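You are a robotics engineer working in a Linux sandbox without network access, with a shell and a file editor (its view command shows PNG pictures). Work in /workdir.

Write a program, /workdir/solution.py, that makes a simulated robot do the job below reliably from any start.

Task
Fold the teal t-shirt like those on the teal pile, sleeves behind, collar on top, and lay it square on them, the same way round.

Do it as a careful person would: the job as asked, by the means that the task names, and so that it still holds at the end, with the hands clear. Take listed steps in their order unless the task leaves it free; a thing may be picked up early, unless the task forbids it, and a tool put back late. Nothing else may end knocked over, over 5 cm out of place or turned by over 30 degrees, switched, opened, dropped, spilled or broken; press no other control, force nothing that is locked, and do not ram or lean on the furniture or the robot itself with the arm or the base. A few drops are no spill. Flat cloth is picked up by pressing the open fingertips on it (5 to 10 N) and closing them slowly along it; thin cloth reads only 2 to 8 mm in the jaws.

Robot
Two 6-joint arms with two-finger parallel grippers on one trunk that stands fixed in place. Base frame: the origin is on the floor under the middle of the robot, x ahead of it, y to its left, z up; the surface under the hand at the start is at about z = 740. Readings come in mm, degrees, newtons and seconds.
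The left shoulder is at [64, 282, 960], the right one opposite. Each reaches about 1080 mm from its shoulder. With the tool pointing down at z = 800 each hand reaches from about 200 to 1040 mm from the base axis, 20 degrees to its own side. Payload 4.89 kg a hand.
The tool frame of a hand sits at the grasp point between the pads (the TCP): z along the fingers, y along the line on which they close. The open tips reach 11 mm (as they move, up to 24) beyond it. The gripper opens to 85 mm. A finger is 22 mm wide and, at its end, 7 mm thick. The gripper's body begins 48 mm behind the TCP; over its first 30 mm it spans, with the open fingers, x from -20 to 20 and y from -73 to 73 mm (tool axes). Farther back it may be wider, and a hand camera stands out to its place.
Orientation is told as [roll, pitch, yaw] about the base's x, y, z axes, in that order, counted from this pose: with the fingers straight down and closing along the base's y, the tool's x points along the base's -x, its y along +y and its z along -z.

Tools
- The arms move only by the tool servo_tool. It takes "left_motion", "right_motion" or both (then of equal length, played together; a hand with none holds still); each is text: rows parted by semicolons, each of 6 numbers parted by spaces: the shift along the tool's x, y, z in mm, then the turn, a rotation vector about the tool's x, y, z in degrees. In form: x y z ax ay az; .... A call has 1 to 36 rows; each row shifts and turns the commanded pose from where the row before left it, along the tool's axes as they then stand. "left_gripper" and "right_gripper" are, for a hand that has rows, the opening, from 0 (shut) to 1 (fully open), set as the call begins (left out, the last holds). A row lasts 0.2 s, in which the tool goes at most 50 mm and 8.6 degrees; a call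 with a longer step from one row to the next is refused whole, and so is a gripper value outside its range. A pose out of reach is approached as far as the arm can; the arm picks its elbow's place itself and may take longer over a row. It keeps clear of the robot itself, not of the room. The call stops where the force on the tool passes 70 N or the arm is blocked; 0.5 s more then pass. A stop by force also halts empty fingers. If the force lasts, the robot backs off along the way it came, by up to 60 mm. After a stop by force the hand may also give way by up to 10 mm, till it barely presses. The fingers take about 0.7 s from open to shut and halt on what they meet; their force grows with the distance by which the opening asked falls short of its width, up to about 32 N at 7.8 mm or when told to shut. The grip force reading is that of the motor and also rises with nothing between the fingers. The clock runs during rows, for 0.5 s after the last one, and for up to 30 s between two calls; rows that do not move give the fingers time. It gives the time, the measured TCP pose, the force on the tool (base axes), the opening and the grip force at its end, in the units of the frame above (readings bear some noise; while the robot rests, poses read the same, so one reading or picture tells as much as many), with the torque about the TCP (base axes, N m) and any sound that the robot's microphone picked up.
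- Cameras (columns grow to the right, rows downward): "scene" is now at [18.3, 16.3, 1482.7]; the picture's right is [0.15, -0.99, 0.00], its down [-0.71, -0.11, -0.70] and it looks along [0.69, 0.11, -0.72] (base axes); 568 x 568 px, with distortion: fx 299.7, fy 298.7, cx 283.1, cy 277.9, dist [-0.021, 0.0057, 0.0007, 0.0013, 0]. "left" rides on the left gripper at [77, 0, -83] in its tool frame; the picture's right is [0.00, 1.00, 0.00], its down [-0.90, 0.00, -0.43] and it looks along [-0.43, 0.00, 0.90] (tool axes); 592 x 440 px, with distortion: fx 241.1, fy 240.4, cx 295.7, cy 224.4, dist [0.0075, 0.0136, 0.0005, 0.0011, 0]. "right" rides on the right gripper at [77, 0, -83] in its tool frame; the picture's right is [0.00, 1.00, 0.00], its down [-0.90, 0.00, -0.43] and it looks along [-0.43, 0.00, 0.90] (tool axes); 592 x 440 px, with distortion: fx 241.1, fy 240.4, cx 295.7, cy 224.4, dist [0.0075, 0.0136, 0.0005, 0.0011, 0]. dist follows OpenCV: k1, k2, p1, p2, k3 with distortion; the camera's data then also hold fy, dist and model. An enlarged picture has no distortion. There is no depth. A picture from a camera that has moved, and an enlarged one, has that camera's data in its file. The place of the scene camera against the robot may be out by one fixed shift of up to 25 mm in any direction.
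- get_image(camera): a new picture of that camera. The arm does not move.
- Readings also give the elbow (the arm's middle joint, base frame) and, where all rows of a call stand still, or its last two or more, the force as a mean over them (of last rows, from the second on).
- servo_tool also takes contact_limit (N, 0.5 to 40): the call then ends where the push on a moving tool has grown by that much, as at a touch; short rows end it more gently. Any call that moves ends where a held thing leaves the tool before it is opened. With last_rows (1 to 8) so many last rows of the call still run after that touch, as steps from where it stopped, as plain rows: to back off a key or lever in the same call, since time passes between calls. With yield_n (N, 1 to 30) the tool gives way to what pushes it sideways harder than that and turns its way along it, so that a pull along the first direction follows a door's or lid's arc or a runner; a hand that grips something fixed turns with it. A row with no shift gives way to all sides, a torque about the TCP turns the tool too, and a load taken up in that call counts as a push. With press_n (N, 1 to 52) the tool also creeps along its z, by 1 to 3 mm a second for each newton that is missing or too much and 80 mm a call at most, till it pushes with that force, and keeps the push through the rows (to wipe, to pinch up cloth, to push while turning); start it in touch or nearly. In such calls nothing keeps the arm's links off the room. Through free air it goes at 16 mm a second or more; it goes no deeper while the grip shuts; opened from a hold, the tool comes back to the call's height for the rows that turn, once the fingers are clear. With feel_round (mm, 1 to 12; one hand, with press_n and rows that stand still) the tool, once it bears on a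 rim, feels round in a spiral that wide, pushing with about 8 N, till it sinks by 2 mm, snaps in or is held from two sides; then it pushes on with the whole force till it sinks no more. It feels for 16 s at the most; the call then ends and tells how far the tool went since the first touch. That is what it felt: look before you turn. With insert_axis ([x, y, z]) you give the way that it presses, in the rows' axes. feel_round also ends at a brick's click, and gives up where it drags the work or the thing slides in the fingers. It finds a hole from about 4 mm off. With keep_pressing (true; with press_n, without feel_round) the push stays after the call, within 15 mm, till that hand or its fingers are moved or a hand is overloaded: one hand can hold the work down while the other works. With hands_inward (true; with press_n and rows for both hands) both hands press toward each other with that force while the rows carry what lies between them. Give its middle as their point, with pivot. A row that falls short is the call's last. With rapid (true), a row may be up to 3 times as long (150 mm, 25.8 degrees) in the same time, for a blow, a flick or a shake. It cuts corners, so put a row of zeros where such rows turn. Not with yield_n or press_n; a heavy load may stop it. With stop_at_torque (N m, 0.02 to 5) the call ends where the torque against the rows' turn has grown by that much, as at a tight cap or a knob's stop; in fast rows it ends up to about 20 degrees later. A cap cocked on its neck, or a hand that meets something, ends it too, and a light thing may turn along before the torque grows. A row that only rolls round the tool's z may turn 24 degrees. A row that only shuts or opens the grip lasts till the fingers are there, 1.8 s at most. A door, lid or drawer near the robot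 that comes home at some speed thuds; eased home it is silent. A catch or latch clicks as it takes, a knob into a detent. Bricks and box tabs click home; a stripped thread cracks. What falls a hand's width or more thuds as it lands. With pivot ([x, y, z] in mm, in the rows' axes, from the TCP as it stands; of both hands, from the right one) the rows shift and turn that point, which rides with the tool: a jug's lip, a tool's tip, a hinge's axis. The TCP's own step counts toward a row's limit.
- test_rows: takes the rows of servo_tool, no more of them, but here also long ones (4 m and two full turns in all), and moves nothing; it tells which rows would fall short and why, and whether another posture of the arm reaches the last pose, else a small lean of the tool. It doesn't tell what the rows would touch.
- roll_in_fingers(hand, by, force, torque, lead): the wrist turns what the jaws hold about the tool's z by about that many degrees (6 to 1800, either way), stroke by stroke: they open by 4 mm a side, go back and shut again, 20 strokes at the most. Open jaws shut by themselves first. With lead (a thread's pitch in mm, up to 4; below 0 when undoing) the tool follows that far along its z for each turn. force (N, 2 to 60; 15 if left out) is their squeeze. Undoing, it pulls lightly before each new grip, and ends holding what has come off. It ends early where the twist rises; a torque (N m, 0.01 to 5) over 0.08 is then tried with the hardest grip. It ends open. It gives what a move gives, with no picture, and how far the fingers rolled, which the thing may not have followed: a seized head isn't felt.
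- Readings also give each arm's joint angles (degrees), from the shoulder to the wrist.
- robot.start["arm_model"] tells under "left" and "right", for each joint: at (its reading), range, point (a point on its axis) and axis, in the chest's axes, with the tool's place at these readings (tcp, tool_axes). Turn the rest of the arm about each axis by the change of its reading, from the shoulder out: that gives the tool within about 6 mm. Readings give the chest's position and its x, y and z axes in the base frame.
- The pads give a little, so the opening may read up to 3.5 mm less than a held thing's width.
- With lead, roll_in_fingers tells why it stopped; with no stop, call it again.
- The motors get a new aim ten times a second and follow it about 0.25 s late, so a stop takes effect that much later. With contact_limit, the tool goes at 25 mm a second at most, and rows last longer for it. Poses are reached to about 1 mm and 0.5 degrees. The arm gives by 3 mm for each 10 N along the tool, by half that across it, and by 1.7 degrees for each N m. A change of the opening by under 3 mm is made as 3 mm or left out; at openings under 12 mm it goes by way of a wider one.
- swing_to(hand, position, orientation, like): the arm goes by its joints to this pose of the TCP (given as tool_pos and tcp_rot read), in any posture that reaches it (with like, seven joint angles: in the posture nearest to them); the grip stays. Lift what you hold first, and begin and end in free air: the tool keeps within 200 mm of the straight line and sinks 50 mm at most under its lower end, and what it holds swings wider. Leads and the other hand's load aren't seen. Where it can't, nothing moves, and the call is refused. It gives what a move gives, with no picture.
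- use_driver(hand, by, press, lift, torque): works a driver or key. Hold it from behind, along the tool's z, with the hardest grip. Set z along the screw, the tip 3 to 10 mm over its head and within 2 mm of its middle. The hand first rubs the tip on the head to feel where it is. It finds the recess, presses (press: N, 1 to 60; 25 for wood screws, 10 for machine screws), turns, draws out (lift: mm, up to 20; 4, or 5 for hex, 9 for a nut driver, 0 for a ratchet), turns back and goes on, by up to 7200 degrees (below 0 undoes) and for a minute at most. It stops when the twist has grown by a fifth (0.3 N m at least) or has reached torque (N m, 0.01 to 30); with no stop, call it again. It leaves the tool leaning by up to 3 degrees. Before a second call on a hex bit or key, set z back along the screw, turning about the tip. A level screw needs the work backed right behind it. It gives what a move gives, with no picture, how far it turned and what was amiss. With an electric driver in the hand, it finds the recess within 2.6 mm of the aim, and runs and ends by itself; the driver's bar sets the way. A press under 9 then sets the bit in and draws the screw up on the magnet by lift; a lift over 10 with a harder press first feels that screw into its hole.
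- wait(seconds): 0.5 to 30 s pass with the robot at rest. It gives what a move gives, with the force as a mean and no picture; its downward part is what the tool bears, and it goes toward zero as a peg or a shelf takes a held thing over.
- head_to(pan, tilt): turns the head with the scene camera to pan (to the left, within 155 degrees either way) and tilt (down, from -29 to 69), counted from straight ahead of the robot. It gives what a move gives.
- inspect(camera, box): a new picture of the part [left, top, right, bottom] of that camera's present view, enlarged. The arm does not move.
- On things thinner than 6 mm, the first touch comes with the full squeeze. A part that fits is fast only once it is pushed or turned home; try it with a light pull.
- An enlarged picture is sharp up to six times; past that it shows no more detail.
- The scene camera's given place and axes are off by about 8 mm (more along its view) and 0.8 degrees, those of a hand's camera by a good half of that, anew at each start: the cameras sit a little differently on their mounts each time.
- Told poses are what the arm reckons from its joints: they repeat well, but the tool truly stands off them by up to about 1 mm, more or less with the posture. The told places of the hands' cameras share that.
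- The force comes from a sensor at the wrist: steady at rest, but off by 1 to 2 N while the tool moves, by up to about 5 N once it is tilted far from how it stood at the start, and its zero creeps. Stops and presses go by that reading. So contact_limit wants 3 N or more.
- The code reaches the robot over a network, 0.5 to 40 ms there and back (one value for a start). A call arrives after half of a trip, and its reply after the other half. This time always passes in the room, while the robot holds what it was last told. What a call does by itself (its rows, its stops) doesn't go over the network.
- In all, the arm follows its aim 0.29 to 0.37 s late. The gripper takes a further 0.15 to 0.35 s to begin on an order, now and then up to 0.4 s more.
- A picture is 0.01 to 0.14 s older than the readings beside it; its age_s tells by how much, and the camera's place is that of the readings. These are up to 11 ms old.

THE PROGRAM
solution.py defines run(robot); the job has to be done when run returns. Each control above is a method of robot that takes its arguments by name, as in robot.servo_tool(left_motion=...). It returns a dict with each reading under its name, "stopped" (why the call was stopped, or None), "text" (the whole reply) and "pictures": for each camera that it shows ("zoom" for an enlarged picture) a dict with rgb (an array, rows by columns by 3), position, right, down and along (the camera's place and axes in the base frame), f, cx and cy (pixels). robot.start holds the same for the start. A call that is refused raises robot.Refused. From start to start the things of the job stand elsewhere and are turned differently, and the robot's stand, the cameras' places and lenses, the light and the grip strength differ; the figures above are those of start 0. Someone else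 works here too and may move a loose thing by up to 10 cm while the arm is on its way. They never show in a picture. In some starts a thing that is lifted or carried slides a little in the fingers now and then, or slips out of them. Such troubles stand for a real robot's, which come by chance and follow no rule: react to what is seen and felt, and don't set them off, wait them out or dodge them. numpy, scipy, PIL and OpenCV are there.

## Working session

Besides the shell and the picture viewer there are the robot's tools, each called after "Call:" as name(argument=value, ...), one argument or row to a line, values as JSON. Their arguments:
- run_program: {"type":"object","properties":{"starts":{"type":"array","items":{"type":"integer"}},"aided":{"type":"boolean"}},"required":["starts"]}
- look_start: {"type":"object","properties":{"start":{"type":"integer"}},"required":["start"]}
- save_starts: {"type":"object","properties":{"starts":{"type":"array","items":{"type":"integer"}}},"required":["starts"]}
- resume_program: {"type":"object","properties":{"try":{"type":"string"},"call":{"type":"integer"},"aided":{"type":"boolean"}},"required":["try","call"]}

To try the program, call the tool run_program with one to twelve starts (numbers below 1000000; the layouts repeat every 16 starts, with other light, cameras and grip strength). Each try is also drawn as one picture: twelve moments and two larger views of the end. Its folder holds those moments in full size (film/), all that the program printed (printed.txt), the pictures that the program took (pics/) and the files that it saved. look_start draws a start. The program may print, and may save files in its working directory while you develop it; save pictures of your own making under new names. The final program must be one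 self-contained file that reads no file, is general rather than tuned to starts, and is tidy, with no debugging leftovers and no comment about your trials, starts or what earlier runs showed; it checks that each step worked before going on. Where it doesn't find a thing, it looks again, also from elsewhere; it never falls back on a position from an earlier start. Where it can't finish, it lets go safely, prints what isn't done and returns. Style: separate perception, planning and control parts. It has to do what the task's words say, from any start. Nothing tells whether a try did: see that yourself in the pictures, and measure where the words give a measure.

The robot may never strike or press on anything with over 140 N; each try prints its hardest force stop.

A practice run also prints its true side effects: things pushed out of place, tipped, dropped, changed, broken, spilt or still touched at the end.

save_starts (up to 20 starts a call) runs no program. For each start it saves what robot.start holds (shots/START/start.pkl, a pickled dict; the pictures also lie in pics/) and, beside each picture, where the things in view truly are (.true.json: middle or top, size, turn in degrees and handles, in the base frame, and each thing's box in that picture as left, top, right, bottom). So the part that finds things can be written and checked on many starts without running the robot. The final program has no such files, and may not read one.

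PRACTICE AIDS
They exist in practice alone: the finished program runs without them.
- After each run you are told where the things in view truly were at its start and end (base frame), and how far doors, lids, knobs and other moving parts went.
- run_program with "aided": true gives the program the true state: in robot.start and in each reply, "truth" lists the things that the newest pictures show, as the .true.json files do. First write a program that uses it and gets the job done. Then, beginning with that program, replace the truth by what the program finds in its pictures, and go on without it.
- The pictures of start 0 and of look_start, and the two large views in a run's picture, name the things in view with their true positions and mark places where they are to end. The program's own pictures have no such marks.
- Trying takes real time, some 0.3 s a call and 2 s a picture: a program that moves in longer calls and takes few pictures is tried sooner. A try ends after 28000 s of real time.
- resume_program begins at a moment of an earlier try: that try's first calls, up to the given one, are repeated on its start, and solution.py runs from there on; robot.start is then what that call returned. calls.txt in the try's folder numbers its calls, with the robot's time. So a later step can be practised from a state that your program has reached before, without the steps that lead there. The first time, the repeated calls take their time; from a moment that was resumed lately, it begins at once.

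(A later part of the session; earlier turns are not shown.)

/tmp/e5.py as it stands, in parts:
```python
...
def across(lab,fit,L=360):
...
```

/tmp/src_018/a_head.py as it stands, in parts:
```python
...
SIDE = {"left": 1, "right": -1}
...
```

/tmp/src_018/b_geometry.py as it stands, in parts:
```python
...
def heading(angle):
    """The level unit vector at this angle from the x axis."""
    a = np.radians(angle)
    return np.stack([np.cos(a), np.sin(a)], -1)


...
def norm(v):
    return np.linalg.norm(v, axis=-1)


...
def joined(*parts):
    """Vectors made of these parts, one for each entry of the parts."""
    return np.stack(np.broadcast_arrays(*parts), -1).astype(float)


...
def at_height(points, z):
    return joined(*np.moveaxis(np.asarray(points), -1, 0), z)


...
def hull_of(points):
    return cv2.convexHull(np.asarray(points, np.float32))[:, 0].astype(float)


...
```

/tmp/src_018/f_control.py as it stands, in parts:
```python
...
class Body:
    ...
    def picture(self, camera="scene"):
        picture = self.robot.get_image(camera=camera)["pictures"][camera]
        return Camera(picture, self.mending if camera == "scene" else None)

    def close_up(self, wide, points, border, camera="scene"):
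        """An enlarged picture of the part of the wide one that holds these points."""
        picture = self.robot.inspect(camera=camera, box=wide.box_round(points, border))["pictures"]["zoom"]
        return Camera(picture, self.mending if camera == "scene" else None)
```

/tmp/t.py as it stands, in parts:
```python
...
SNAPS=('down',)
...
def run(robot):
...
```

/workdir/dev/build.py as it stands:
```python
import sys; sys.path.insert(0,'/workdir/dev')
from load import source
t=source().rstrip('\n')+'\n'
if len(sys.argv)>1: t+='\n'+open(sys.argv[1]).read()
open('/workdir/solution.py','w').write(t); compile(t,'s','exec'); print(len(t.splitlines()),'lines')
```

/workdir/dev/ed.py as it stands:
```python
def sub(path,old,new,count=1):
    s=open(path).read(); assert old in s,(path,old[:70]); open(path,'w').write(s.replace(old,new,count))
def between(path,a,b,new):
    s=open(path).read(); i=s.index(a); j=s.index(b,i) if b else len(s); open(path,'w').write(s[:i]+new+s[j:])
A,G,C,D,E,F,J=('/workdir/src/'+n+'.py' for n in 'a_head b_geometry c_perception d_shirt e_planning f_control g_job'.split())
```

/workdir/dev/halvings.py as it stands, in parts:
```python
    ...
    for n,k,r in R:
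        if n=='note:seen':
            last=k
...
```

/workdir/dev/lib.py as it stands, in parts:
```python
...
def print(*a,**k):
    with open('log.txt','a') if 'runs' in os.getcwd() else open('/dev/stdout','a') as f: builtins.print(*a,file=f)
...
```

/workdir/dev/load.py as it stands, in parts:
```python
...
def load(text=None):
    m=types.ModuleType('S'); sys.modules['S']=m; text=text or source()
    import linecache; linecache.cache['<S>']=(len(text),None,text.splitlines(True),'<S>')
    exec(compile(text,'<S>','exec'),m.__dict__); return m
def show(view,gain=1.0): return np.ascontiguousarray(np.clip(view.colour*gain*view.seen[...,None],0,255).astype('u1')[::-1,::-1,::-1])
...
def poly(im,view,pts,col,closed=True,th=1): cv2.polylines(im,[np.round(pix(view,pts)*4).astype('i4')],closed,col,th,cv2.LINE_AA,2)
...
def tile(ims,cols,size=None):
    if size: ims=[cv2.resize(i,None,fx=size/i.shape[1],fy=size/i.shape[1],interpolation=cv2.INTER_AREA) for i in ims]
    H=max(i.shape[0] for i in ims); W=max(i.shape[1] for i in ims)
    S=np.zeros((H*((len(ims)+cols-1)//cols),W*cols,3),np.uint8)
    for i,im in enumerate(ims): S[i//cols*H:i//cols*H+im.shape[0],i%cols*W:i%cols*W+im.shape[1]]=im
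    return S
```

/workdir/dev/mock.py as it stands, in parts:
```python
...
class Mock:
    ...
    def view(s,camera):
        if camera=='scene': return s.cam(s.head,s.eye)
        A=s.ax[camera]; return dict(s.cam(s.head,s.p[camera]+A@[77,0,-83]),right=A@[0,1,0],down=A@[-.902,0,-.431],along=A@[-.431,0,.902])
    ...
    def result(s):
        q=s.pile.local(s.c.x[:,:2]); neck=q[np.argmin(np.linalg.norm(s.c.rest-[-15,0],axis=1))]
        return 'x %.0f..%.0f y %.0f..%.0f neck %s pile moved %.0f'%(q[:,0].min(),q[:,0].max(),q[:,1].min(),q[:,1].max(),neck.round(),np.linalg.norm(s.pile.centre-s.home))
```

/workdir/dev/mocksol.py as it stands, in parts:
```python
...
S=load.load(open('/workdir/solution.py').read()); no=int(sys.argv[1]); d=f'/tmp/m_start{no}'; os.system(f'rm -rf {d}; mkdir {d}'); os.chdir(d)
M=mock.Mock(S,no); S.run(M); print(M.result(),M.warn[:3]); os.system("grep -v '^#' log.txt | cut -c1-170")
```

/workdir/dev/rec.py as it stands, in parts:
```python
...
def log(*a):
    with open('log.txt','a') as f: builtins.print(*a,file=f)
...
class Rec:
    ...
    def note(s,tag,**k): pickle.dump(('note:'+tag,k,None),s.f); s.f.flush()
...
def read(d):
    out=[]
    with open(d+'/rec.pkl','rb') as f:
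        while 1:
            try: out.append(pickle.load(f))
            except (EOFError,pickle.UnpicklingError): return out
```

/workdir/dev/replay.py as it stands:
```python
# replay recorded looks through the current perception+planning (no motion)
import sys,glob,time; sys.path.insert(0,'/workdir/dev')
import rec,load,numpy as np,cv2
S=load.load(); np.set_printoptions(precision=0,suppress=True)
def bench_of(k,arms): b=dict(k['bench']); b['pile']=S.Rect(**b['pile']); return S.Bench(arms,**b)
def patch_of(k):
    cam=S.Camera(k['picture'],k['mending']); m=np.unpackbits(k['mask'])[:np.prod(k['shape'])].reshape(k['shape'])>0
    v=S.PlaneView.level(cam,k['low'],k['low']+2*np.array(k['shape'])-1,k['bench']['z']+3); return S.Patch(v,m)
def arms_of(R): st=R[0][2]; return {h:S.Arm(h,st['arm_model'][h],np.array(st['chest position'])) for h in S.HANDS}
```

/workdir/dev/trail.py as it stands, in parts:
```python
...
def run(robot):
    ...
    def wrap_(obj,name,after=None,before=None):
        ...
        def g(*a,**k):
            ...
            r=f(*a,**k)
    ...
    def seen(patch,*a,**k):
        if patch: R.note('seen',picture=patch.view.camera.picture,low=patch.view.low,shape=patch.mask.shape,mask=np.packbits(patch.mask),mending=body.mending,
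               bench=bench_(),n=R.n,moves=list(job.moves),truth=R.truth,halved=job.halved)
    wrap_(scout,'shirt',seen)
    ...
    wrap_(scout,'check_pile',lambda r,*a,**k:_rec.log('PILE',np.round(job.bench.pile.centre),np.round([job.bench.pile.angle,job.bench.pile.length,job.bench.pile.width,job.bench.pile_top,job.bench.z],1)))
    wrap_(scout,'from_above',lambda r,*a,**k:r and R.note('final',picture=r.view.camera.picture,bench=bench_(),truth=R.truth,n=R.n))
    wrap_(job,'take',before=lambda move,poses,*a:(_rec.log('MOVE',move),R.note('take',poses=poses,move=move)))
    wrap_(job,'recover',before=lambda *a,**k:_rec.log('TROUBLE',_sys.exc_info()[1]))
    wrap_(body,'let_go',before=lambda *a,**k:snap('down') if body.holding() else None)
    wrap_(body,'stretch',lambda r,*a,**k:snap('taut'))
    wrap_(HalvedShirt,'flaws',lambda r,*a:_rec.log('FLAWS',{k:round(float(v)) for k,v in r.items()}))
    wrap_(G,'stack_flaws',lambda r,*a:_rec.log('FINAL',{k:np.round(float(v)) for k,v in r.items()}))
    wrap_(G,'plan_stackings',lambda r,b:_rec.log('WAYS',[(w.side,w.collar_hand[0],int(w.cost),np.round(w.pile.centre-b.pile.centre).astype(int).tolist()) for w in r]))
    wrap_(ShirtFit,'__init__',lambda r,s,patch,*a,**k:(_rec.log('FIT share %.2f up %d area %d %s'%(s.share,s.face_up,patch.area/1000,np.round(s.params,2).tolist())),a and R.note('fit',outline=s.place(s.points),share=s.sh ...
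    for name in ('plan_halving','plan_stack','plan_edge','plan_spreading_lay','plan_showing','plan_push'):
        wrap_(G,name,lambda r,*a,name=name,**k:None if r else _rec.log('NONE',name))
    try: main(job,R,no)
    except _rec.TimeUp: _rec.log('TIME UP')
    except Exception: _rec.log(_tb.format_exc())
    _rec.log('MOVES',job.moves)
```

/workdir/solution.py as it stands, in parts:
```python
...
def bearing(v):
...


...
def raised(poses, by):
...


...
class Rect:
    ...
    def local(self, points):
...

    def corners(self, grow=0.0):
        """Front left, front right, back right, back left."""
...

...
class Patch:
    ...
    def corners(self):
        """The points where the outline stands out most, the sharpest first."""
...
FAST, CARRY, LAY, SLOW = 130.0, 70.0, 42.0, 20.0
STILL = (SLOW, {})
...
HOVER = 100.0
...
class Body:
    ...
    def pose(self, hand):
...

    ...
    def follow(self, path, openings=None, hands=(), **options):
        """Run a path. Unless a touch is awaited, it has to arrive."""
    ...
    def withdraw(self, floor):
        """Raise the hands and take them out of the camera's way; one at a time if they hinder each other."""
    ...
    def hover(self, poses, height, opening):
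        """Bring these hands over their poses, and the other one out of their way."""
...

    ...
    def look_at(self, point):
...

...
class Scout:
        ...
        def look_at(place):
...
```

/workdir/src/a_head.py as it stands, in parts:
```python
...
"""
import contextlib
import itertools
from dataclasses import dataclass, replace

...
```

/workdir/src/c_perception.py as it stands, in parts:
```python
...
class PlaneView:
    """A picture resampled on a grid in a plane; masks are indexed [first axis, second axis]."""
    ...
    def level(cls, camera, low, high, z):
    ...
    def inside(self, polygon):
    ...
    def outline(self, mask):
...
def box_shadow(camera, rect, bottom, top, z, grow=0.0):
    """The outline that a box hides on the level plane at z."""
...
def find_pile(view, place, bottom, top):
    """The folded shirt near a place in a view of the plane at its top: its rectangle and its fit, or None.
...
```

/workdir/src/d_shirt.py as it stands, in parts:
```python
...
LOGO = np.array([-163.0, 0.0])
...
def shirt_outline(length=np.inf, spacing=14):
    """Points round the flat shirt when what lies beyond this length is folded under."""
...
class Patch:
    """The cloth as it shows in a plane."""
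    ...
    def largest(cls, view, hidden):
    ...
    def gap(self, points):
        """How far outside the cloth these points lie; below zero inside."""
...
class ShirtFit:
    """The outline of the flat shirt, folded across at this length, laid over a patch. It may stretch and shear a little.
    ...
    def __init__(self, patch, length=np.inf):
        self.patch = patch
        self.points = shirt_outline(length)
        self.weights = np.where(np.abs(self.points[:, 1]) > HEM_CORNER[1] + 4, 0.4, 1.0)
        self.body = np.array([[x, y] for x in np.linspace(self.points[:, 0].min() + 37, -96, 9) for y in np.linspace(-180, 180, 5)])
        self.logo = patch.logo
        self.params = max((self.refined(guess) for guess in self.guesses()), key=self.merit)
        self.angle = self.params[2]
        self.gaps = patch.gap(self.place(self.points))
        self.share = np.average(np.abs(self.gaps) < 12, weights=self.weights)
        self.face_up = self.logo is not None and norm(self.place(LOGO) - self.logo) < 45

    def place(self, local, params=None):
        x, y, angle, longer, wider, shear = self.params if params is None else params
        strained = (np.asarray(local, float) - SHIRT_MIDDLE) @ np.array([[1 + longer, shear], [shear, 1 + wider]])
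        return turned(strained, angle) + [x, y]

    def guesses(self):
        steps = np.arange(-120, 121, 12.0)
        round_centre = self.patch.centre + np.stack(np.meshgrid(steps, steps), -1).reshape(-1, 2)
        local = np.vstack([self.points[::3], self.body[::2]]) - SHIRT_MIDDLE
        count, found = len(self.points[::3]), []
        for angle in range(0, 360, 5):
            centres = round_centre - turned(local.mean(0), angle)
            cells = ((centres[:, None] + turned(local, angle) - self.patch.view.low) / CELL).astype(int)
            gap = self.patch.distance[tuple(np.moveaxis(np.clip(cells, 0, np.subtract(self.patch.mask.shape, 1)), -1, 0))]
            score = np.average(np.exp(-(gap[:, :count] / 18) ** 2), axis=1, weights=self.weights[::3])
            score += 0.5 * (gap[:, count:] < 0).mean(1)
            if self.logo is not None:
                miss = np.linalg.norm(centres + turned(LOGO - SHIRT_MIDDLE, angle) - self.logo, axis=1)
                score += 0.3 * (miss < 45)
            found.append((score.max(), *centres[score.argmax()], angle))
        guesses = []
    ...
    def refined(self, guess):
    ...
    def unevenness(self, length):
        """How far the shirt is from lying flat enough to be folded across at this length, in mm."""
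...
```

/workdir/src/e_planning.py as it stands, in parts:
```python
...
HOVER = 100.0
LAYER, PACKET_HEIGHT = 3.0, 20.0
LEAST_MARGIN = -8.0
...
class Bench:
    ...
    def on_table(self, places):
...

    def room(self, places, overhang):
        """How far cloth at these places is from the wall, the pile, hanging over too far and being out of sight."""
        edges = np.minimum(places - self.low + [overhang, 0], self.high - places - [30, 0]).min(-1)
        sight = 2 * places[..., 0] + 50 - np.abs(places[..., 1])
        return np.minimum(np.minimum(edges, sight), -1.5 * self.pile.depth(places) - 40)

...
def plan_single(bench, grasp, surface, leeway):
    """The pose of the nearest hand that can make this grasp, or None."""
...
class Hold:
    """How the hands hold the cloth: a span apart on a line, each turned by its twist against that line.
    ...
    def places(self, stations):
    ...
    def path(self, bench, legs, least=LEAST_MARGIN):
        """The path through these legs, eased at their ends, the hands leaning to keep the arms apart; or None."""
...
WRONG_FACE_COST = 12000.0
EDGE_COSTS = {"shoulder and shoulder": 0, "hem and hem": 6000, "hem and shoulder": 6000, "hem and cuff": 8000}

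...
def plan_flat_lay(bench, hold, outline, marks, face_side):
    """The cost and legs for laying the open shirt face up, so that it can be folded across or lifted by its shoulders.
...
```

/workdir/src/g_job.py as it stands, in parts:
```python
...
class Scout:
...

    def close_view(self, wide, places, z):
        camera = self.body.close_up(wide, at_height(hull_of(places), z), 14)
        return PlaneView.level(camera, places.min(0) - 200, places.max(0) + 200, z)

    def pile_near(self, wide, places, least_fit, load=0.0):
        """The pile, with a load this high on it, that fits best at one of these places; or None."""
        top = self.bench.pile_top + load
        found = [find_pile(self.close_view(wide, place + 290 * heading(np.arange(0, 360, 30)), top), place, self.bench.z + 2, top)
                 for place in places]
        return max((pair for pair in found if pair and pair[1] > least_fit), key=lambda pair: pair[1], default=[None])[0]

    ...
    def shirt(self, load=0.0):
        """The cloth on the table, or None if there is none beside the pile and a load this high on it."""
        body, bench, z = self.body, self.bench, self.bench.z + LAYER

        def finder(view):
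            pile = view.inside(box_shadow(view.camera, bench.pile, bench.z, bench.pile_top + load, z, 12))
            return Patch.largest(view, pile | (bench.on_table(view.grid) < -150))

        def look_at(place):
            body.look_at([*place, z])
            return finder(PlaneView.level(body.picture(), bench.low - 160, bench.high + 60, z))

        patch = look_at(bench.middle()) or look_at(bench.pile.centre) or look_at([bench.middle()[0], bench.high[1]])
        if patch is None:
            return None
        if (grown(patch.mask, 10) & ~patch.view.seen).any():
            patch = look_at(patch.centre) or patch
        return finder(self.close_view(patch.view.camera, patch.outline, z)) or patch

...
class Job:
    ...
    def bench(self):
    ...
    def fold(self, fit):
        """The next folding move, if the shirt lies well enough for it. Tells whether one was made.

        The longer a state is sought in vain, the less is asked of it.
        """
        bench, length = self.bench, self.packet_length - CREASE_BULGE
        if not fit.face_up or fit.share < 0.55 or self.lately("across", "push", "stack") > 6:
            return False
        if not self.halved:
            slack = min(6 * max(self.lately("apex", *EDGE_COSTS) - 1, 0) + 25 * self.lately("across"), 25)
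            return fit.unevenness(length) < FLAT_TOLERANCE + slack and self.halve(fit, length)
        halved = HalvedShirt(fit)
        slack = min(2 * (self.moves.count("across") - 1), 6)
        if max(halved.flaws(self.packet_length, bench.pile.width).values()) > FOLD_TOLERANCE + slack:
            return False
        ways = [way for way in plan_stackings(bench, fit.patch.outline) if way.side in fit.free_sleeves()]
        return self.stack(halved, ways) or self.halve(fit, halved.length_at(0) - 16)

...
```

View /tmp/o.png

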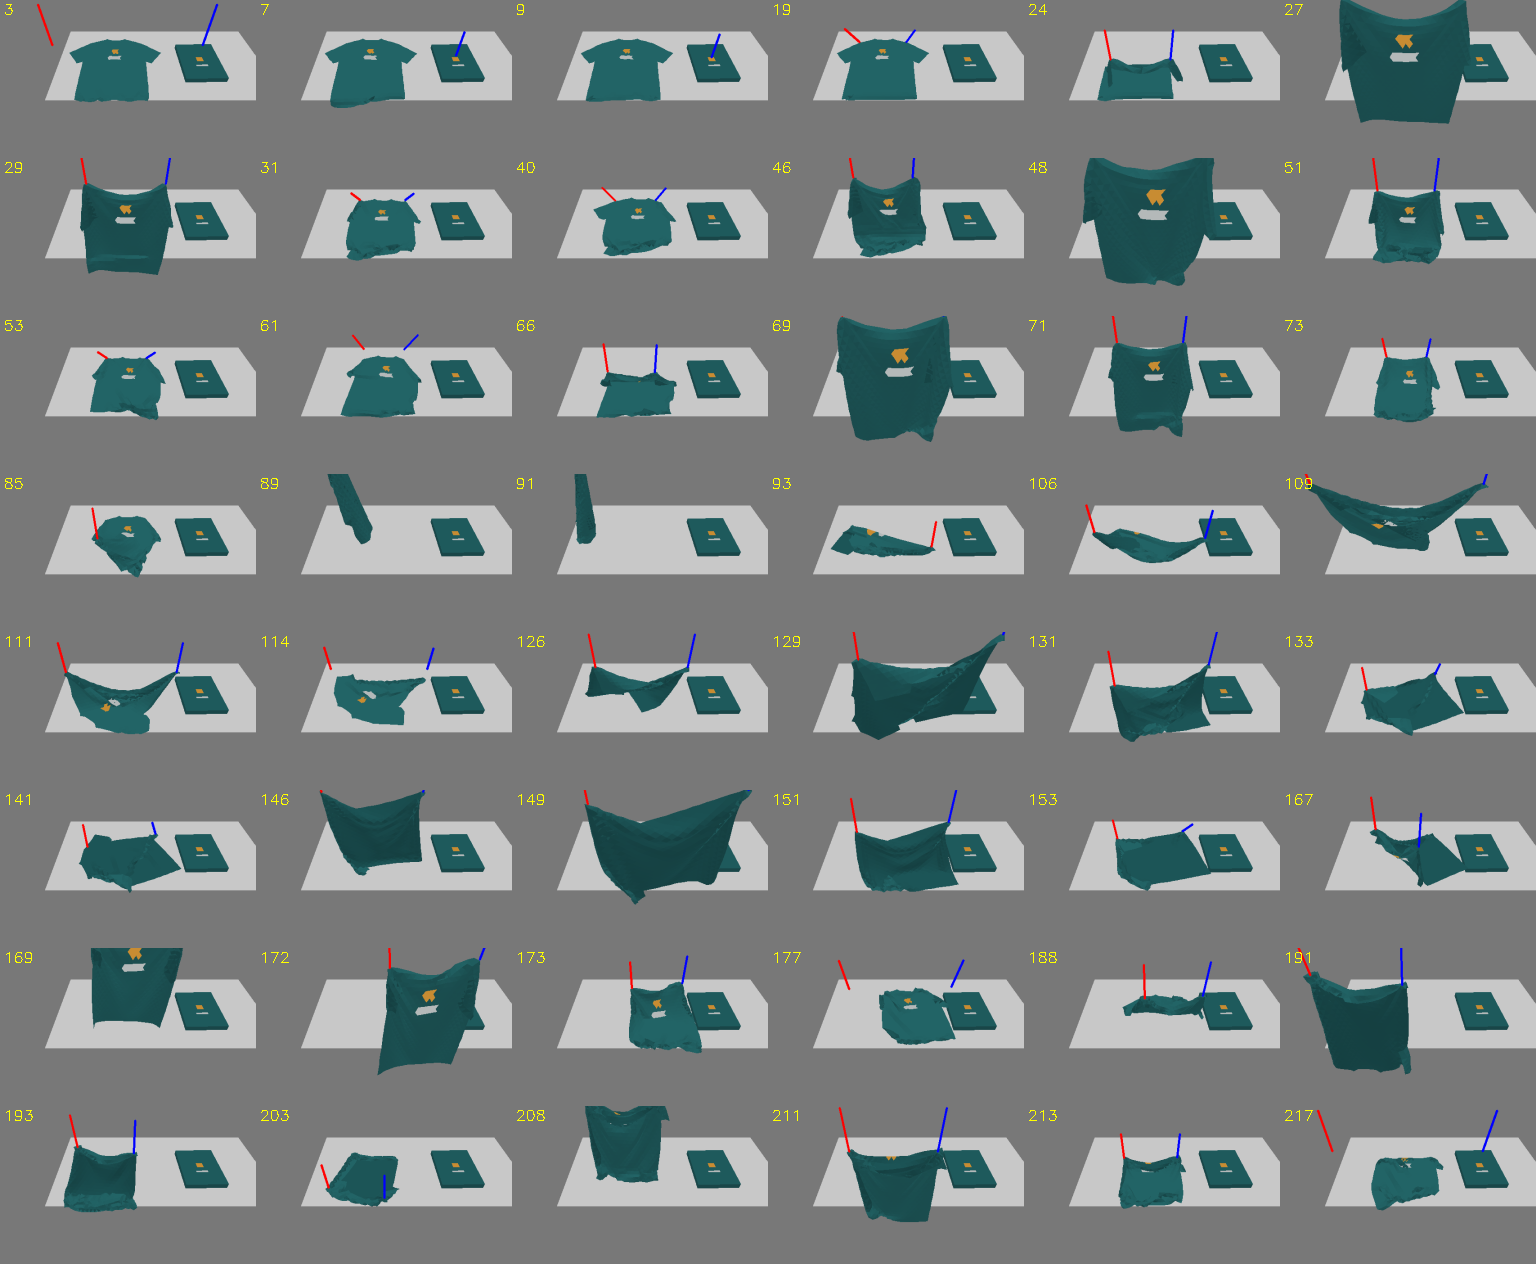

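```bash
cd /workdir; export OMP_NUM_THREADS=1; cat > /tmp/e2.py <<'E'
import sys; sys.path.insert(0,'/workdir/dev')
from ed import *
sub(E,'''    def room(self, places, overhang):''','''    def draped(self, places):
        """Where cloth spread over these places comes to lie: beyond the near edge it hangs down."""
        over = np.maximum(self.low[0] - 15 - places[..., 0], 0)
        return joined(places[..., 0] + over, places[..., 1], self.z + LAYER - over)

    def room(self, places, overhang):''')
sub(J,'''    def close_view(self, wide, places, z):
        camera = self.body.close_up(wide, at_height(hull_of(places), z), 14)
        return PlaneView.level(camera, places.min(0) - 200, places.max(0) + 200, z)
''','''    def close_view(self, wide, places, to_room):
        camera = self.body.close_up(wide, to_room(hull_of(places)), 14)
        return PlaneView(camera, places.min(0) - 200, places.max(0) + 200, to_room)
''')
sub(J,'''        found = [find_pile(self.close_view(wide, place + 290 * heading(np.arange(0, 360, 30)), top), place, self.bench.z + 2, top)
                 for place in places]
''','''        views = (self.close_view(wide, place + 290 * heading(np.arange(0, 360, 30)), lambda g: at_height(g, top)) for place in places)
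        found = [find_pile(view, place, self.bench.z + 2, top) for view, place in zip(views, places)]
''')
sub(J,'''            return finder(PlaneView.level(body.picture(), bench.low - 160, bench.high + 60, z))''','''            return finder(PlaneView(body.picture(), bench.low - 260, bench.high + 60, bench.draped))''')
sub(J,'''(bench.on_table(view.grid) < -150))''','''(bench.on_table(view.grid) < -250))''')
sub(J,'''self.close_view(patch.view.camera, patch.outline, z))''','''self.close_view(patch.view.camera, patch.outline, bench.draped))''')
E
python3 /tmp/e2.py; cat > /tmp/drape.py <<'E'
import sys; sys.path.insert(0,'/workdir/dev')
from replay import *
ims=[]
for d in sorted(glob.glob('/workdir/runs/018_*')+glob.glob('/workdir/runs/010_*')):
    R=rec.read(d); arms=arms_of(R)
    for name,k,r in R:
        if name!='note:seen' or any('side' in m or 'packet' in m for m in k['moves']): continue
        b=bench_of(k,arms); p=patch_of(k); hv=k.get('halved',False)
        if p.area<200000 or p.outline[:,0].min()>b.low[0]-25: continue
        f0=S.ShirtFit(p,b.pile.length+8 if hv else np.inf)
        v=S.PlaneView(p.view.camera,p.centre-520,p.centre+520,b.draped); q=S.Patch.largest(v,v.inside(S.box_shadow(v.camera,b.pile,b.z,b.pile_top,b.z+3,12)))
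        f=S.ShirtFit(q,b.pile.length+8 if hv else np.inf)
        if f.share<0.5: continue
        im=load.show(v,1.3); load.poly(im,v,f.place(f.points),(0,255,255)); load.poly(im,v,[[b.low[0],-2000],[b.low[0],2000]],(255,0,0))
        cv2.putText(im,'%s#%d %.2f>%.2f u%.0f>%.0f'%(d[-2:],k['n'],f0.share,f.share,f0.unevenness(358),f.unevenness(358)),(3,26),0,1,(0,0,255),2); ims.append(im)
print(len(ims)); cv2.imwrite('/tmp/o.png',load.tile(ims[:18],6,300))
E
python3 /tmp/drape.py &
cat > /tmp/lays.py <<'E'
import sys; sys.path.insert(0,'/workdir/dev')
from replay import *
for no in (48,49,50,51,52,53,54,55,56,57,58,59):
    R=rec.read('/workdir/runs/018_start%d'%no); arms=arms_of(R); k=[k for n,k,r in R if n=='note:seen'][1]; b=bench_of(k,arms)
    poses={h:np.array([680,s*200,1450,0,0,0.]) for h,s in S.SIDE.items()}; hold=S.Hold(poses,-14)
    o=S.shirt_outline(); outline=np.c_[np.maximum(-70-o[:,0],0),np.clip(o[:,1],-270,270)]; marks=np.array([[260,207],[260,-207],[10,207],[10,-207.]])
    out=[]; pl=S.plan_lay
    def spy(*a):
        r=pl(*a); out.append('h%d %s'%(a[-1].heaped,r and (int(r[0]),r[1][-1][1][[0,1,3]].astype(int).tolist()))); return r
    S.plan_lay=spy
    for face in (1,-1): S.plan_flat_lay(b,hold,outline,marks,face); out.append('|')
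    S.plan_lay=pl; print(no,b.low[0],*out)
E
python3 /tmp/lays.py; wait
```

```text
48 292.0 h0 (17, [893, 104, 90]) | h0 (1564, [349, 40, 90]) |
49 242.0 h0 (47, [875, 72, 90]) | h0 (1610, [331, 72, 90]) |
50 444.0 h0 (903, [981, 8, 90]) | h0 (12903, [981, 8, 90]) h70 (12187, [949, 40, 90]) |
51 392.0 h0 (270, [961, 8, 90]) | h0 (12420, [961, 104, 80]) h70 (1682, [417, 40, 90]) |
52 390.0 h0 (278, [959, 8, 90]) | h0 (12278, [959, 8, 90]) h70 (1693, [415, 40, 90]) |
53 492.0 h0 (1885, [997, 8, 90]) | h0 (13885, [997, 8, 90]) h70 (12639, [965, 8, 90]) |
54 390.0 h0 (318, [959, 40, 90]) | h0 (12445, [959, 104, 90]) h70 (1724, [415, 40, 90]) |
55 394.0 h0 (355, [963, 8, 90]) | h0 (12355, [963, 8, 90]) h70 (1728, [419, 40, 90]) |
56 442.0 h0 (882, [979, 8, 90]) | h0 (12882, [979, 8, 90]) h70 (12425, [979, -24, 90]) |
57 194.0 h0 (3851, [859, 180, 100]) | h0 (3885, [251, 404, 80]) |
58 100.0 h0 (5076, [861, 340, 90]) h70 (246, [829, 340, 90]) | h0 (3966, [253, 404, 80]) |
59 392.0 h0 (310, [961, 8, 90]) | h0 (12422, [961, -56, 90]) h70 (1704, [417, 40, 90]) |
28
```

View /tmp/o.png

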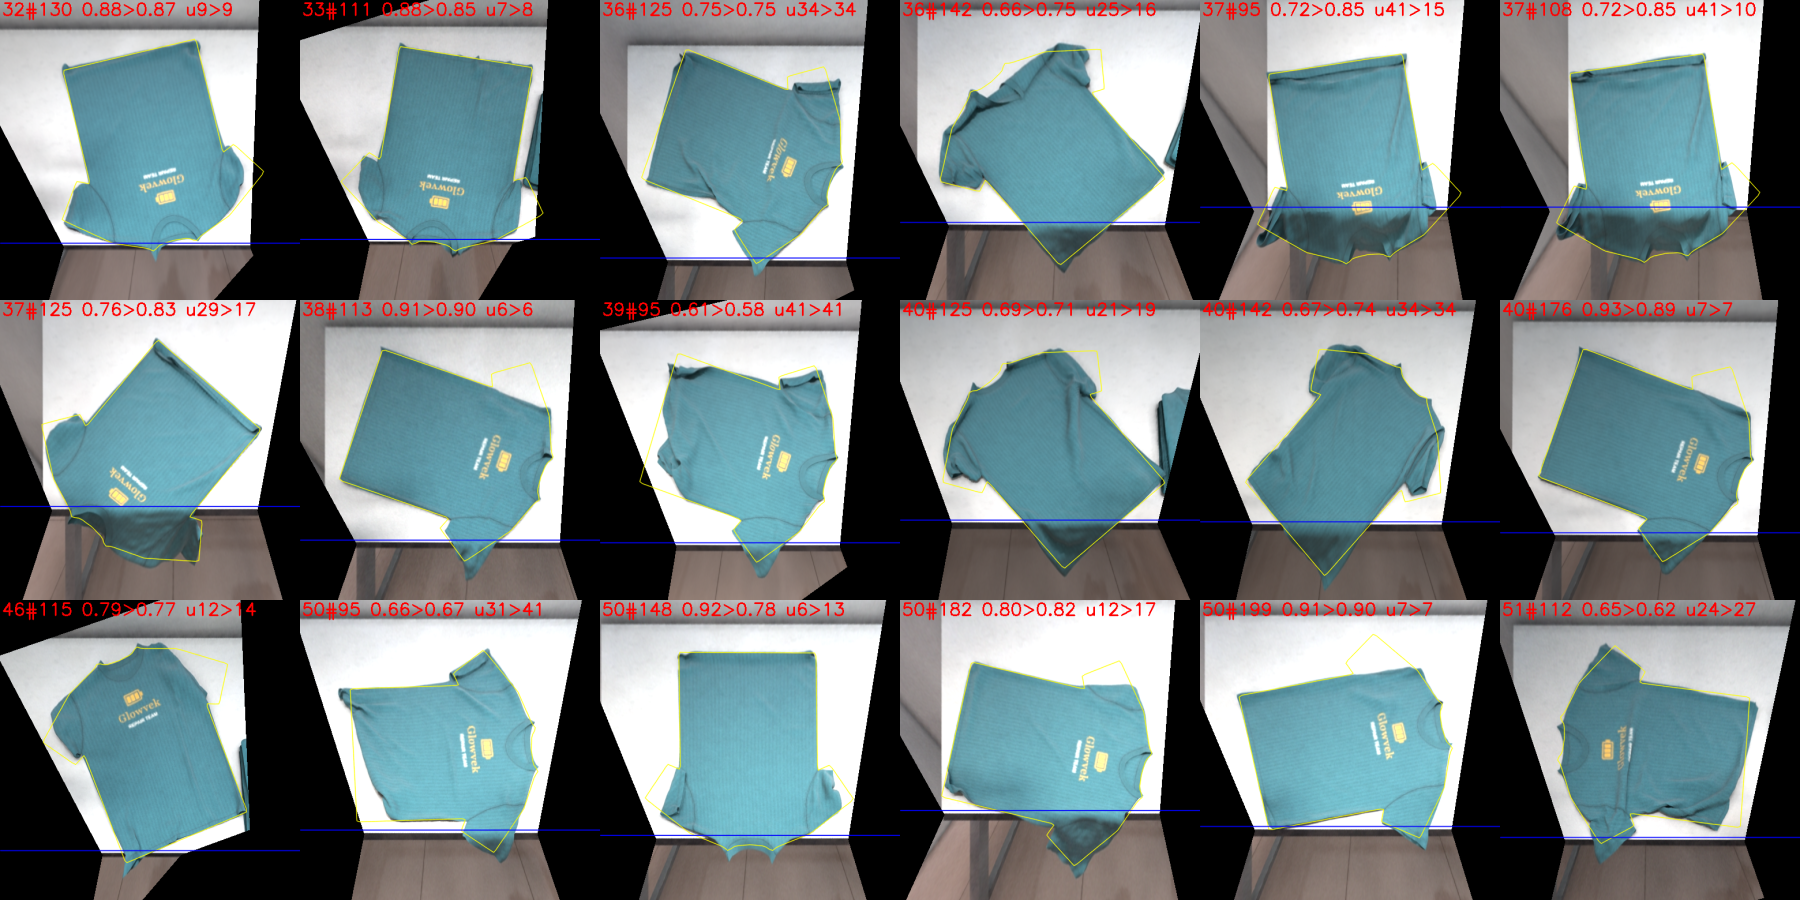

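```bash
cd /workdir; export OMP_NUM_THREADS=1; cat > /tmp/e3.py <<'E'
import sys; sys.path.insert(0,'/workdir/dev')
from ed import *
sub(E,'''        over = np.maximum(self.low[0] - 15 - places[..., 0], 0)
        return joined(places[..., 0] + over, places[..., 1], self.z + LAYER - over)
''','''        over = np.maximum(self.low[0] - places[..., 0], 0)
        bend = np.minimum(over / DRAPE_RADIUS, np.pi / 2)
        drop = over + DRAPE_RADIUS * (1 - np.cos(bend) - bend)
        return joined(places[..., 0] + over - DRAPE_RADIUS * np.sin(bend), places[..., 1], self.z + LAYER - drop)
''')
sub(E,'LAYER, PACKET_HEIGHT = 3.0, 20.0','LAYER, PACKET_HEIGHT, DRAPE_RADIUS = 3.0, 20.0, 25.0')
sub(D,'''        self.params = max((self.refined(guess) for guess in self.guesses()), key=self.merit)
        self.angle = self.params[2]
        self.gaps = patch.gap(self.place(self.points))
        self.share = np.average(np.abs(self.gaps) < 12, weights=self.weights)
        self.face_up = self.logo is not None and norm(self.place(LOGO) - self.logo) < 45
''','''        self.params = max((self.refined(guess) for guess in self.guesses()), key=self.merit)

    @property
    def angle(self):
        return self.params[2]

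    @property
    def gaps(self):
        return self.patch.gap(self.place(self.points))

    @property
    def share(self):
        """The share of the outline along which the cloth's edge runs."""
        return np.average(np.abs(self.gaps) < 12, weights=self.weights)

    @property
    def face_up(self):
        return self.logo is not None and norm(self.place(LOGO) - self.logo) < 45

    def without_hem(self):
        """The fit of the upper part alone."""
        fit = copy.copy(self)
        fit.weights = self.weights * (self.points[:, 0] > -500)
        fit.params = fit.refined(self.params)
        return fit
''')
sub(A,'import contextlib\n','import contextlib\nimport copy\n')
sub(J,'''        if not fit.face_up or fit.share < 0.55''','''        if self.moves[-1:] == ["shoulder and shoulder"]:
            fit = min(fit, fit.without_hem(), key=lambda fit: fit.unevenness(length))
        if not fit.face_up or fit.share < 0.55''')
sub(J,'''        The longer a state is sought in vain, the less is asked of it.
''','''        The longer a state is sought in vain, the less is asked of it. A shirt laid down by its
        shoulders may have a bunched hem: that hangs out when it is folded across.
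''')
sub('/workdir/dev/replay.py',"v=S.PlaneView.level(cam,k['low'],k['low']+2*np.array(k['shape'])-1,k['bench']['z']+3); return S.Patch(v,m)",
"b=bench_of(k,None); v=S.PlaneView(cam,k['low'],k['low']+2*np.array(k['shape'])-1,b.draped if k.get('draped') else lambda g:S.at_height(g,b.z+3)); return S.Patch(v,m)")
sub('/workdir/dev/trail.py',"halved=job.halved)","halved=job.halved,draped=True)")
sub('/workdir/dev/trail.py',"    wrap_(G,'plan_stackings',lambda r,b:","    wrap_(ShirtFit,'unevenness',lambda r,s,*a:_rec.log('UNEVEN %.0f'%r,np.round(s.params[3:],3),'%.2f'%s.share))\n    wrap_(G,'plan_stackings',lambda r,b,*a:")
E
python3 /tmp/e3.py; sed -i 's/ims.append(im)$/ims.append(im); print(d[-2:],k["n"],"%.2f>%.2f u%.0f>%.0f"%(f0.share,f.share,f0.unevenness(358),f.unevenness(358)),end="; ")/' /tmp/drape.py; python3 /tmp/drape.py &
cat > /tmp/ss.py <<'E'
import sys; sys.path.insert(0,'/workdir/dev')
from replay import *
for d in sorted(glob.glob('/workdir/runs/018_*')+glob.glob('/workdir/runs/010_*')):
    R=rec.read(d); arms=arms_of(R)
    for name,k,r in R:
        if name!='note:seen' or k['moves'][-1:]!=['shoulder and shoulder']: continue
        f=S.ShirtFit(patch_of(k)); g=f.without_hem()
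        print(d[-2:],k['n'],f.face_up,'%.2f>%.2f u%.0f>%.0f'%(f.share,g.share,f.unevenness(358),g.unevenness(358)),f.params[3:]*100,g.params[3:]*100,f.place([-358,0])-g.place([-358,0]))
E
python3 /tmp/ss.py > /tmp/ss.txt; wait; echo; cat /tmp/ss.txt
```

```text
32 130 0.88>0.88 u9>8; 33 111 0.88>0.88 u7>7; 36 125 0.75>0.75 u34>34; 36 142 0.66>0.76 u25>22; 37 95 0.72>0.86 u41>7; 37 108 0.72>0.85 u41>9; 37 125 0.76>0.87 u29>19; 38 113 0.91>0.91 u6>6; 39 95 0.61>0.59 u41>41; 40 125 0.69>0.80 u21>12; 40 142 0.67>0.80 u34>34; 40 176 0.93>0.93 u7>7; 46 115 0.79>0.79 u12>12; 50 95 0.66>0.68 u31>41; 50 148 0.92>0.91 u6>6; 50 182 0.80>0.88 u12>5; 50 199 0.91>0.91 u7>7; 51 112 0.65>0.64 u24>25; 51 129 0.74>0.76 u21>17; 51 146 0.78>0.77 u20>20; 52 103 0.55>0.52 u41>41; 52 116 0.55>0.55 u41>41; 52 185 0.79>0.79 u41>41; 52 238 0.89>0.90 u17>17; 53 146 0.90>0.91 u31>24; 54 166 0.84>0.85 u9>8; 55 79 0.59>0.58 u82>81; 55 96 0.88>0.89 u6>5; 55 110 0.65>0.63 u41>41; 29

33 94 True 0.84>0.76 u13>15 [-1. -4. -1.] [-1. -4. -2.] [-2.  1.]
33 111 True 0.88>0.84 u7>9 [-1. -1. -1.] [-1. -1. -1.] [ 0. -0.]
36 142 False 0.66>0.65 u25>35 [-4. -0.  4.] [-5.  0.  3.] [-5. -5.]
40 125 False 0.69>0.74 u21>17 [-1. -3.  3.] [-3. -2.  2.] [-2. -5.]
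40 142 False 0.67>0.77 u34>34 [-2. -9.  3.] [-2. -9.  3.] [ 0. -1.]
42 136 False 0.63>0.50 u141>62 [-4. -4. -0.] [ 4. -3. -7.] [-47.   1.]
42 205 True 0.64>0.48 u70>69 [-5. -4. -3.] [-6. -4. -2.] [-4.  1.]
46 115 True 0.79>0.74 u12>17 [-0. -3. -2.] [-1. -2. -1.] [-2. -2.]
46 188 True 0.89>0.83 u11>16 [-2. -2.  2.] [-2. -2.  1.] [2. 0.]
48 96 True 0.83>0.74 u10>16 [-0.  0. -1.] [-1. -0. -2.] [-4. -0.]
49 95 True 0.87>0.79 u7>12 [ 1. -1. -2.] [-1. -2. -2.] [-8.  0.]
50 165 True 0.74>0.65 u17>24 [ 1.  2. -1.] [-1.  3. -5.] [ 3. -1.]
51 129 True 0.74>0.75 u21>23 [-0. -5. -0.] [-3. -1. -0.] [-4. -7.]
51 195 True 0.35>0.57 u48>41 [-6. -9.  3.] [-6. -9.  3.] [ 0. -0.]
54 166 True 0.84>0.82 u9>15 [-1. -2. -2.] [-2. -1. -1.] [-4.  0.]
54 213 False 0.29>0.32 u72>50 [-6. -7. -0.] [-6. -2. -7.] [ 13. 126.]
55 96 True 0.88>0.80 u6>12 [-1. -2. -2.] [-1. -2. -2.] [ 0. -1.]
57 101 True 0.88>0.80 u7>12 [ 0. -1. -2.] [-1. -1. -2.] [ 1. -2.]
58 136 True 0.37>0.59 u68>69 [-6. -4.  3.] [-6. -4.  3.] [ 0. -1.]
58 187 True 0.81>0.75 u11>16 [ 0. -1. -2.] [-0. -1. -2.] [-1. -2.]
59 95 True 0.89>0.80 u6>12 [-0. -1. -1.] [-0. -1. -2.] [-0. -0.]
```

```bash
cd /workdir; export OMP_NUM_THREADS=1; cat > /tmp/v.py <<'E'

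LIMIT=4300; SNAPS=('down',)
REDO=(62,63,64,70)
def main(job,R,no):
    G=globals(); body=job.body; used=[]; ps=G['plan_stack']; sf=G['stack_flaws']
    def plan_stack_(bench,halved,way):
        r=ps(bench,halved,way)
        if r: used.append(way)
        return r
    def stack_flaws_(*a):
        r=sf(*a)
        return {**r,'forced':99} if no in REDO and job.moves.count('stack')==1 else r
    G['plan_stack']=plan_stack_; G['stack_flaws']=stack_flaws_
    job.run()
    if no in REDO or not job.on_pile: return
    b=job.bench; side=used[-1].side
    def truth(tag):
        body.withdraw(b.z); body.look_at([*b.pile.centre,b.z]); cam=body.close_up(body.picture(),at_height(b.pile.corners(40),b.pile_top+20),10)
        R.note('snap',what='pat '+tag,picture=cam.picture,n=R.n)
        for t in R.truth or []:
            if t['name']=='teal t-shirt':
                c=b.pile.local(np.array(t['corners'])[:,:2])*[1,side]
                _rec.log('PAT',tag,t['top_z'],t['centre'][2],np.round(c[np.argsort(bearing(c))]).astype(int).tolist())
    truth('before')
    for tag,x,y in (('farcrease',-135,-108),('heldcrease',-135,112),('farcollar',70,-112),('heldcollar',70,112)):
        poses=plan_single(b,(b.pile.place([x,y*side]),b.pile.angle),b.pile_top+24,15)
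        if not poses: continue
        body.hover(poses,HOVER,60.0)
        body.follow([(LAY,{h:raised(p,35) for h,p in poses.items()}),(8.0,poses)])
        body.follow([STILL]*6,hands=poses,press_n=14)
        _rec.log('PAT depth',[round(body.pose(h)[2]-p[2]+24) for h,p in poses.items()])
        truth(tag)
E
cat dev/trail.py /tmp/v.py > /tmp/t.py; python3 dev/build.py /tmp/t.py; sed -i 's/^    M=mock.Mock(S,no); /    /' /dev/null; cat > /tmp/ms.py <<'E'
import sys,os; sys.path.insert(0,'/workdir/dev')
import load,mock,numpy as np
S=load.load(open('/workdir/solution.py').read()); no=int(sys.argv[1]); d=f'/tmp/m_start{no}'; os.system(f'rm -rf {d}; mkdir {d}'); os.chdir(d)
near,left,pl=mock.LAY[no%16]; S.FOLD_TOLERANCE=60; S.STACK_TOLERANCE=60; S.MOST_STEPS=int(sys.argv[2])
M=mock.Mock(S,no,np.array([near+380,min(left-380,pl+480),0.])); S.run(M); print(M.result(),M.warn[:3]); os.system("grep -v '^#' log.txt | grep -v '^PILE' | cut -c1-170")
E
cp /tmp/ms.py dev/mockflat.py; (timeout 550 python3 /tmp/ms.py 60 6 > /tmp/m1.txt 2>&1 & timeout 550 python3 /tmp/ms.py 64 6 > /tmp/m2.txt 2>&1; wait); cat /tmp/m1.txt /tmp/m2.txt
```

```text
1960 lines
Traceback (most recent call last):
  File "/tmp/ms.py", line 5, in <module>
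    M=mock.Mock(S,no,np.array([near+380,min(left-380,pl+480),0.])); S.run(M); print(M.result(),M.warn[:3]); os.system("grep -v '^#' log.txt | grep -v '^PILE' | cut -c1-170")
  File "/workdir/dev/mock.py", line 45, in __init__
    s.S=S; st=pickle.load(open(f'/workdir/shots/{no}/start.pkl','rb')); s.start=st; s.r=dict(st); s.r['pictures']={}
                          ~~~~^^^^^^^^^^^^^^^^^^^^^^^^^^^^^^^^^^^^^^^
FileNotFoundError: [Errno 2] No such file or directory: '/workdir/shots/60/start.pkl'
Traceback (most recent call last):
  File "/tmp/ms.py", line 5, in <module>
    M=mock.Mock(S,no,np.array([near+380,min(left-380,pl+480),0.])); S.run(M); print(M.result(),M.warn[:3]); os.system("grep -v '^#' log.txt | grep -v '^PILE' | cut -c1-170")
  File "/workdir/dev/mock.py", line 45, in __init__
    s.S=S; st=pickle.load(open(f'/workdir/shots/{no}/start.pkl','rb')); s.start=st; s.r=dict(st); s.r['pictures']={}
                          ~~~~^^^^^^^^^^^^^^^^^^^^^^^^^^^^^^^^^^^^^^^
FileNotFoundError: [Errno 2] No such file or directory: '/workdir/shots/64/start.pkl'
sed: couldn't edit /dev/null: not a regular file
```

```bash
cd /workdir; export OMP_NUM_THREADS=1; sed -i 's/S.FOLD_TOLERANCE=60;/S.REDO=(0,); S.FOLD_TOLERANCE=60;/' /tmp/ms.py; cp /tmp/ms.py dev/mockflat.py; (timeout 550 python3 /tmp/ms.py 12 6 > /tmp/m1.txt 2>&1 & timeout 550 python3 /tmp/ms.py 0 6 > /tmp/m2.txt 2>&1; wait); cat /tmp/m1.txt /tmp/m2.txt
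```

```text
FIT share 1.00 up 1 area 334 [654.43, 120.12, 0.02, 0.0, 0.0, 0.0]
UNEVEN 3 [0.001 0.    0.   ] 1.00
WAYS [(-1, 'r', 4999, [2, 100]), (1, 'r', 5932, [3, 160]), (-1, 'l', 8455, [-75, 301]), (1, 'l', 8738, [-83, 330])]
MOVE across
FIT share 0.90 up 1 area 178 [458.02, 176.18, 339.26, -0.02, -0.02, 0.0]
FLAWS {'too long': -5, 'too short': 6, 'askew': 1, 'gathered': 0, 'hem out': 3}
WAYS [(-1, 'r', 4992, [2, 100]), (1, 'r', 5934, [3, 160]), (1, 'l', 31498, [-46, 184]), (-1, 'l', 38977, [-46, 184])]
FIT share 0.90 up 1 area 178 [458.4, 177.4, 339.08, -0.02, -0.02, -0.0]
FLAWS {'too long': -5, 'too short': 6, 'askew': 1, 'gathered': 1, 'hem out': 2}
WAYS [(-1, 'r', 2628, [0, 0]), (1, 'r', 4068, [-17, 68]), (1, 'l', 31714, [-24, 97]), (-1, 'l', 37788, [-24, 97])]
MOVE stack
FINAL {'over the edge': np.float64(-2.0), 'too large': np.float64(-20.0), 'sticking out': np.float64(5.0), 'off the middle': np.float64(51.0)}
PAT depth [24]
PAT depth [24]
PAT depth [24]
PAT depth [24]
MOVES ['across', 'push', 'stack']
x -170..189 y -143..169 neck [189.  15.] pile moved 1 []
FIT share 1.00 up 1 area 334 [659.6, 140.06, 0.01, 0.0, 0.0, -0.0]
UNEVEN 0 [ 0.  0. -0.] 1.00
WAYS [(-1, 'r', 4892, [-33, 94]), (1, 'r', 6010, [-14, 189]), (-1, 'l', 6864, [-82, 236]), (1, 'l', 7049, [-82, 236])]
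MOVE across
FIT share 0.88 up 1 area 175 [465.0, 167.24, -0.28, -0.03, -0.01, 0.0]
FLAWS {'too long': -8, 'too short': 13, 'askew': 4, 'gathered': 0, 'hem out': -9}
WAYS [(-1, 'r', 4903, [-33, 95]), (1, 'r', 6074, [-11, 160]), (-1, 'l', 7067, [-62, 180]), (1, 'l', 7757, [-62, 180])]
FIT share 0.89 up 1 area 175 [464.09, 168.14, -0.67, -0.03, -0.01, 0.0]
FLAWS {'too long': -8, 'too short': 11, 'askew': 2, 'gathered': 0, 'hem out': -8}
WAYS [(-1, 'r', 2513, [0, 0]), (1, 'r', 4408, [-39, 58]), (-1, 'l', 5260, [-56, 83]), (1, 'l', 5559, [-56, 83])]
MOVE stack
FINAL {'over the edge': np.float64(-6.0), 'too large': np.float64(-21.0), 'sticking out': np.float64(3.0), 'off the middle': np.float64(35.0)}
MOVE one corner
FIT share 0.38 up 0 area 121 [746.19, 153.8, 151.84, -0.06, -0.09, -0.07]
MOVE ends
FIT share 0.36 up 0 area 157 [75.8, 34.94, 127.82, -0.06, -0.06, 0.01]
FIT share 0.21 up 1 area 169 [516.2, 170.19, 264.11, -0.06, -0.09, -0.04]
MOVE apex
FIT share 0.62 up 0 area 271 [285.4, -1.76, 186.24, -0.06, -0.04, -0.02]
MOVES ['across', 'push', 'stack', 'one corner', 'ends', 'apex']
Not done: the shirt isn't folded and on the pile.
x -220..375 y 436..1100 neck [250. 708.] pile moved 2 []
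```

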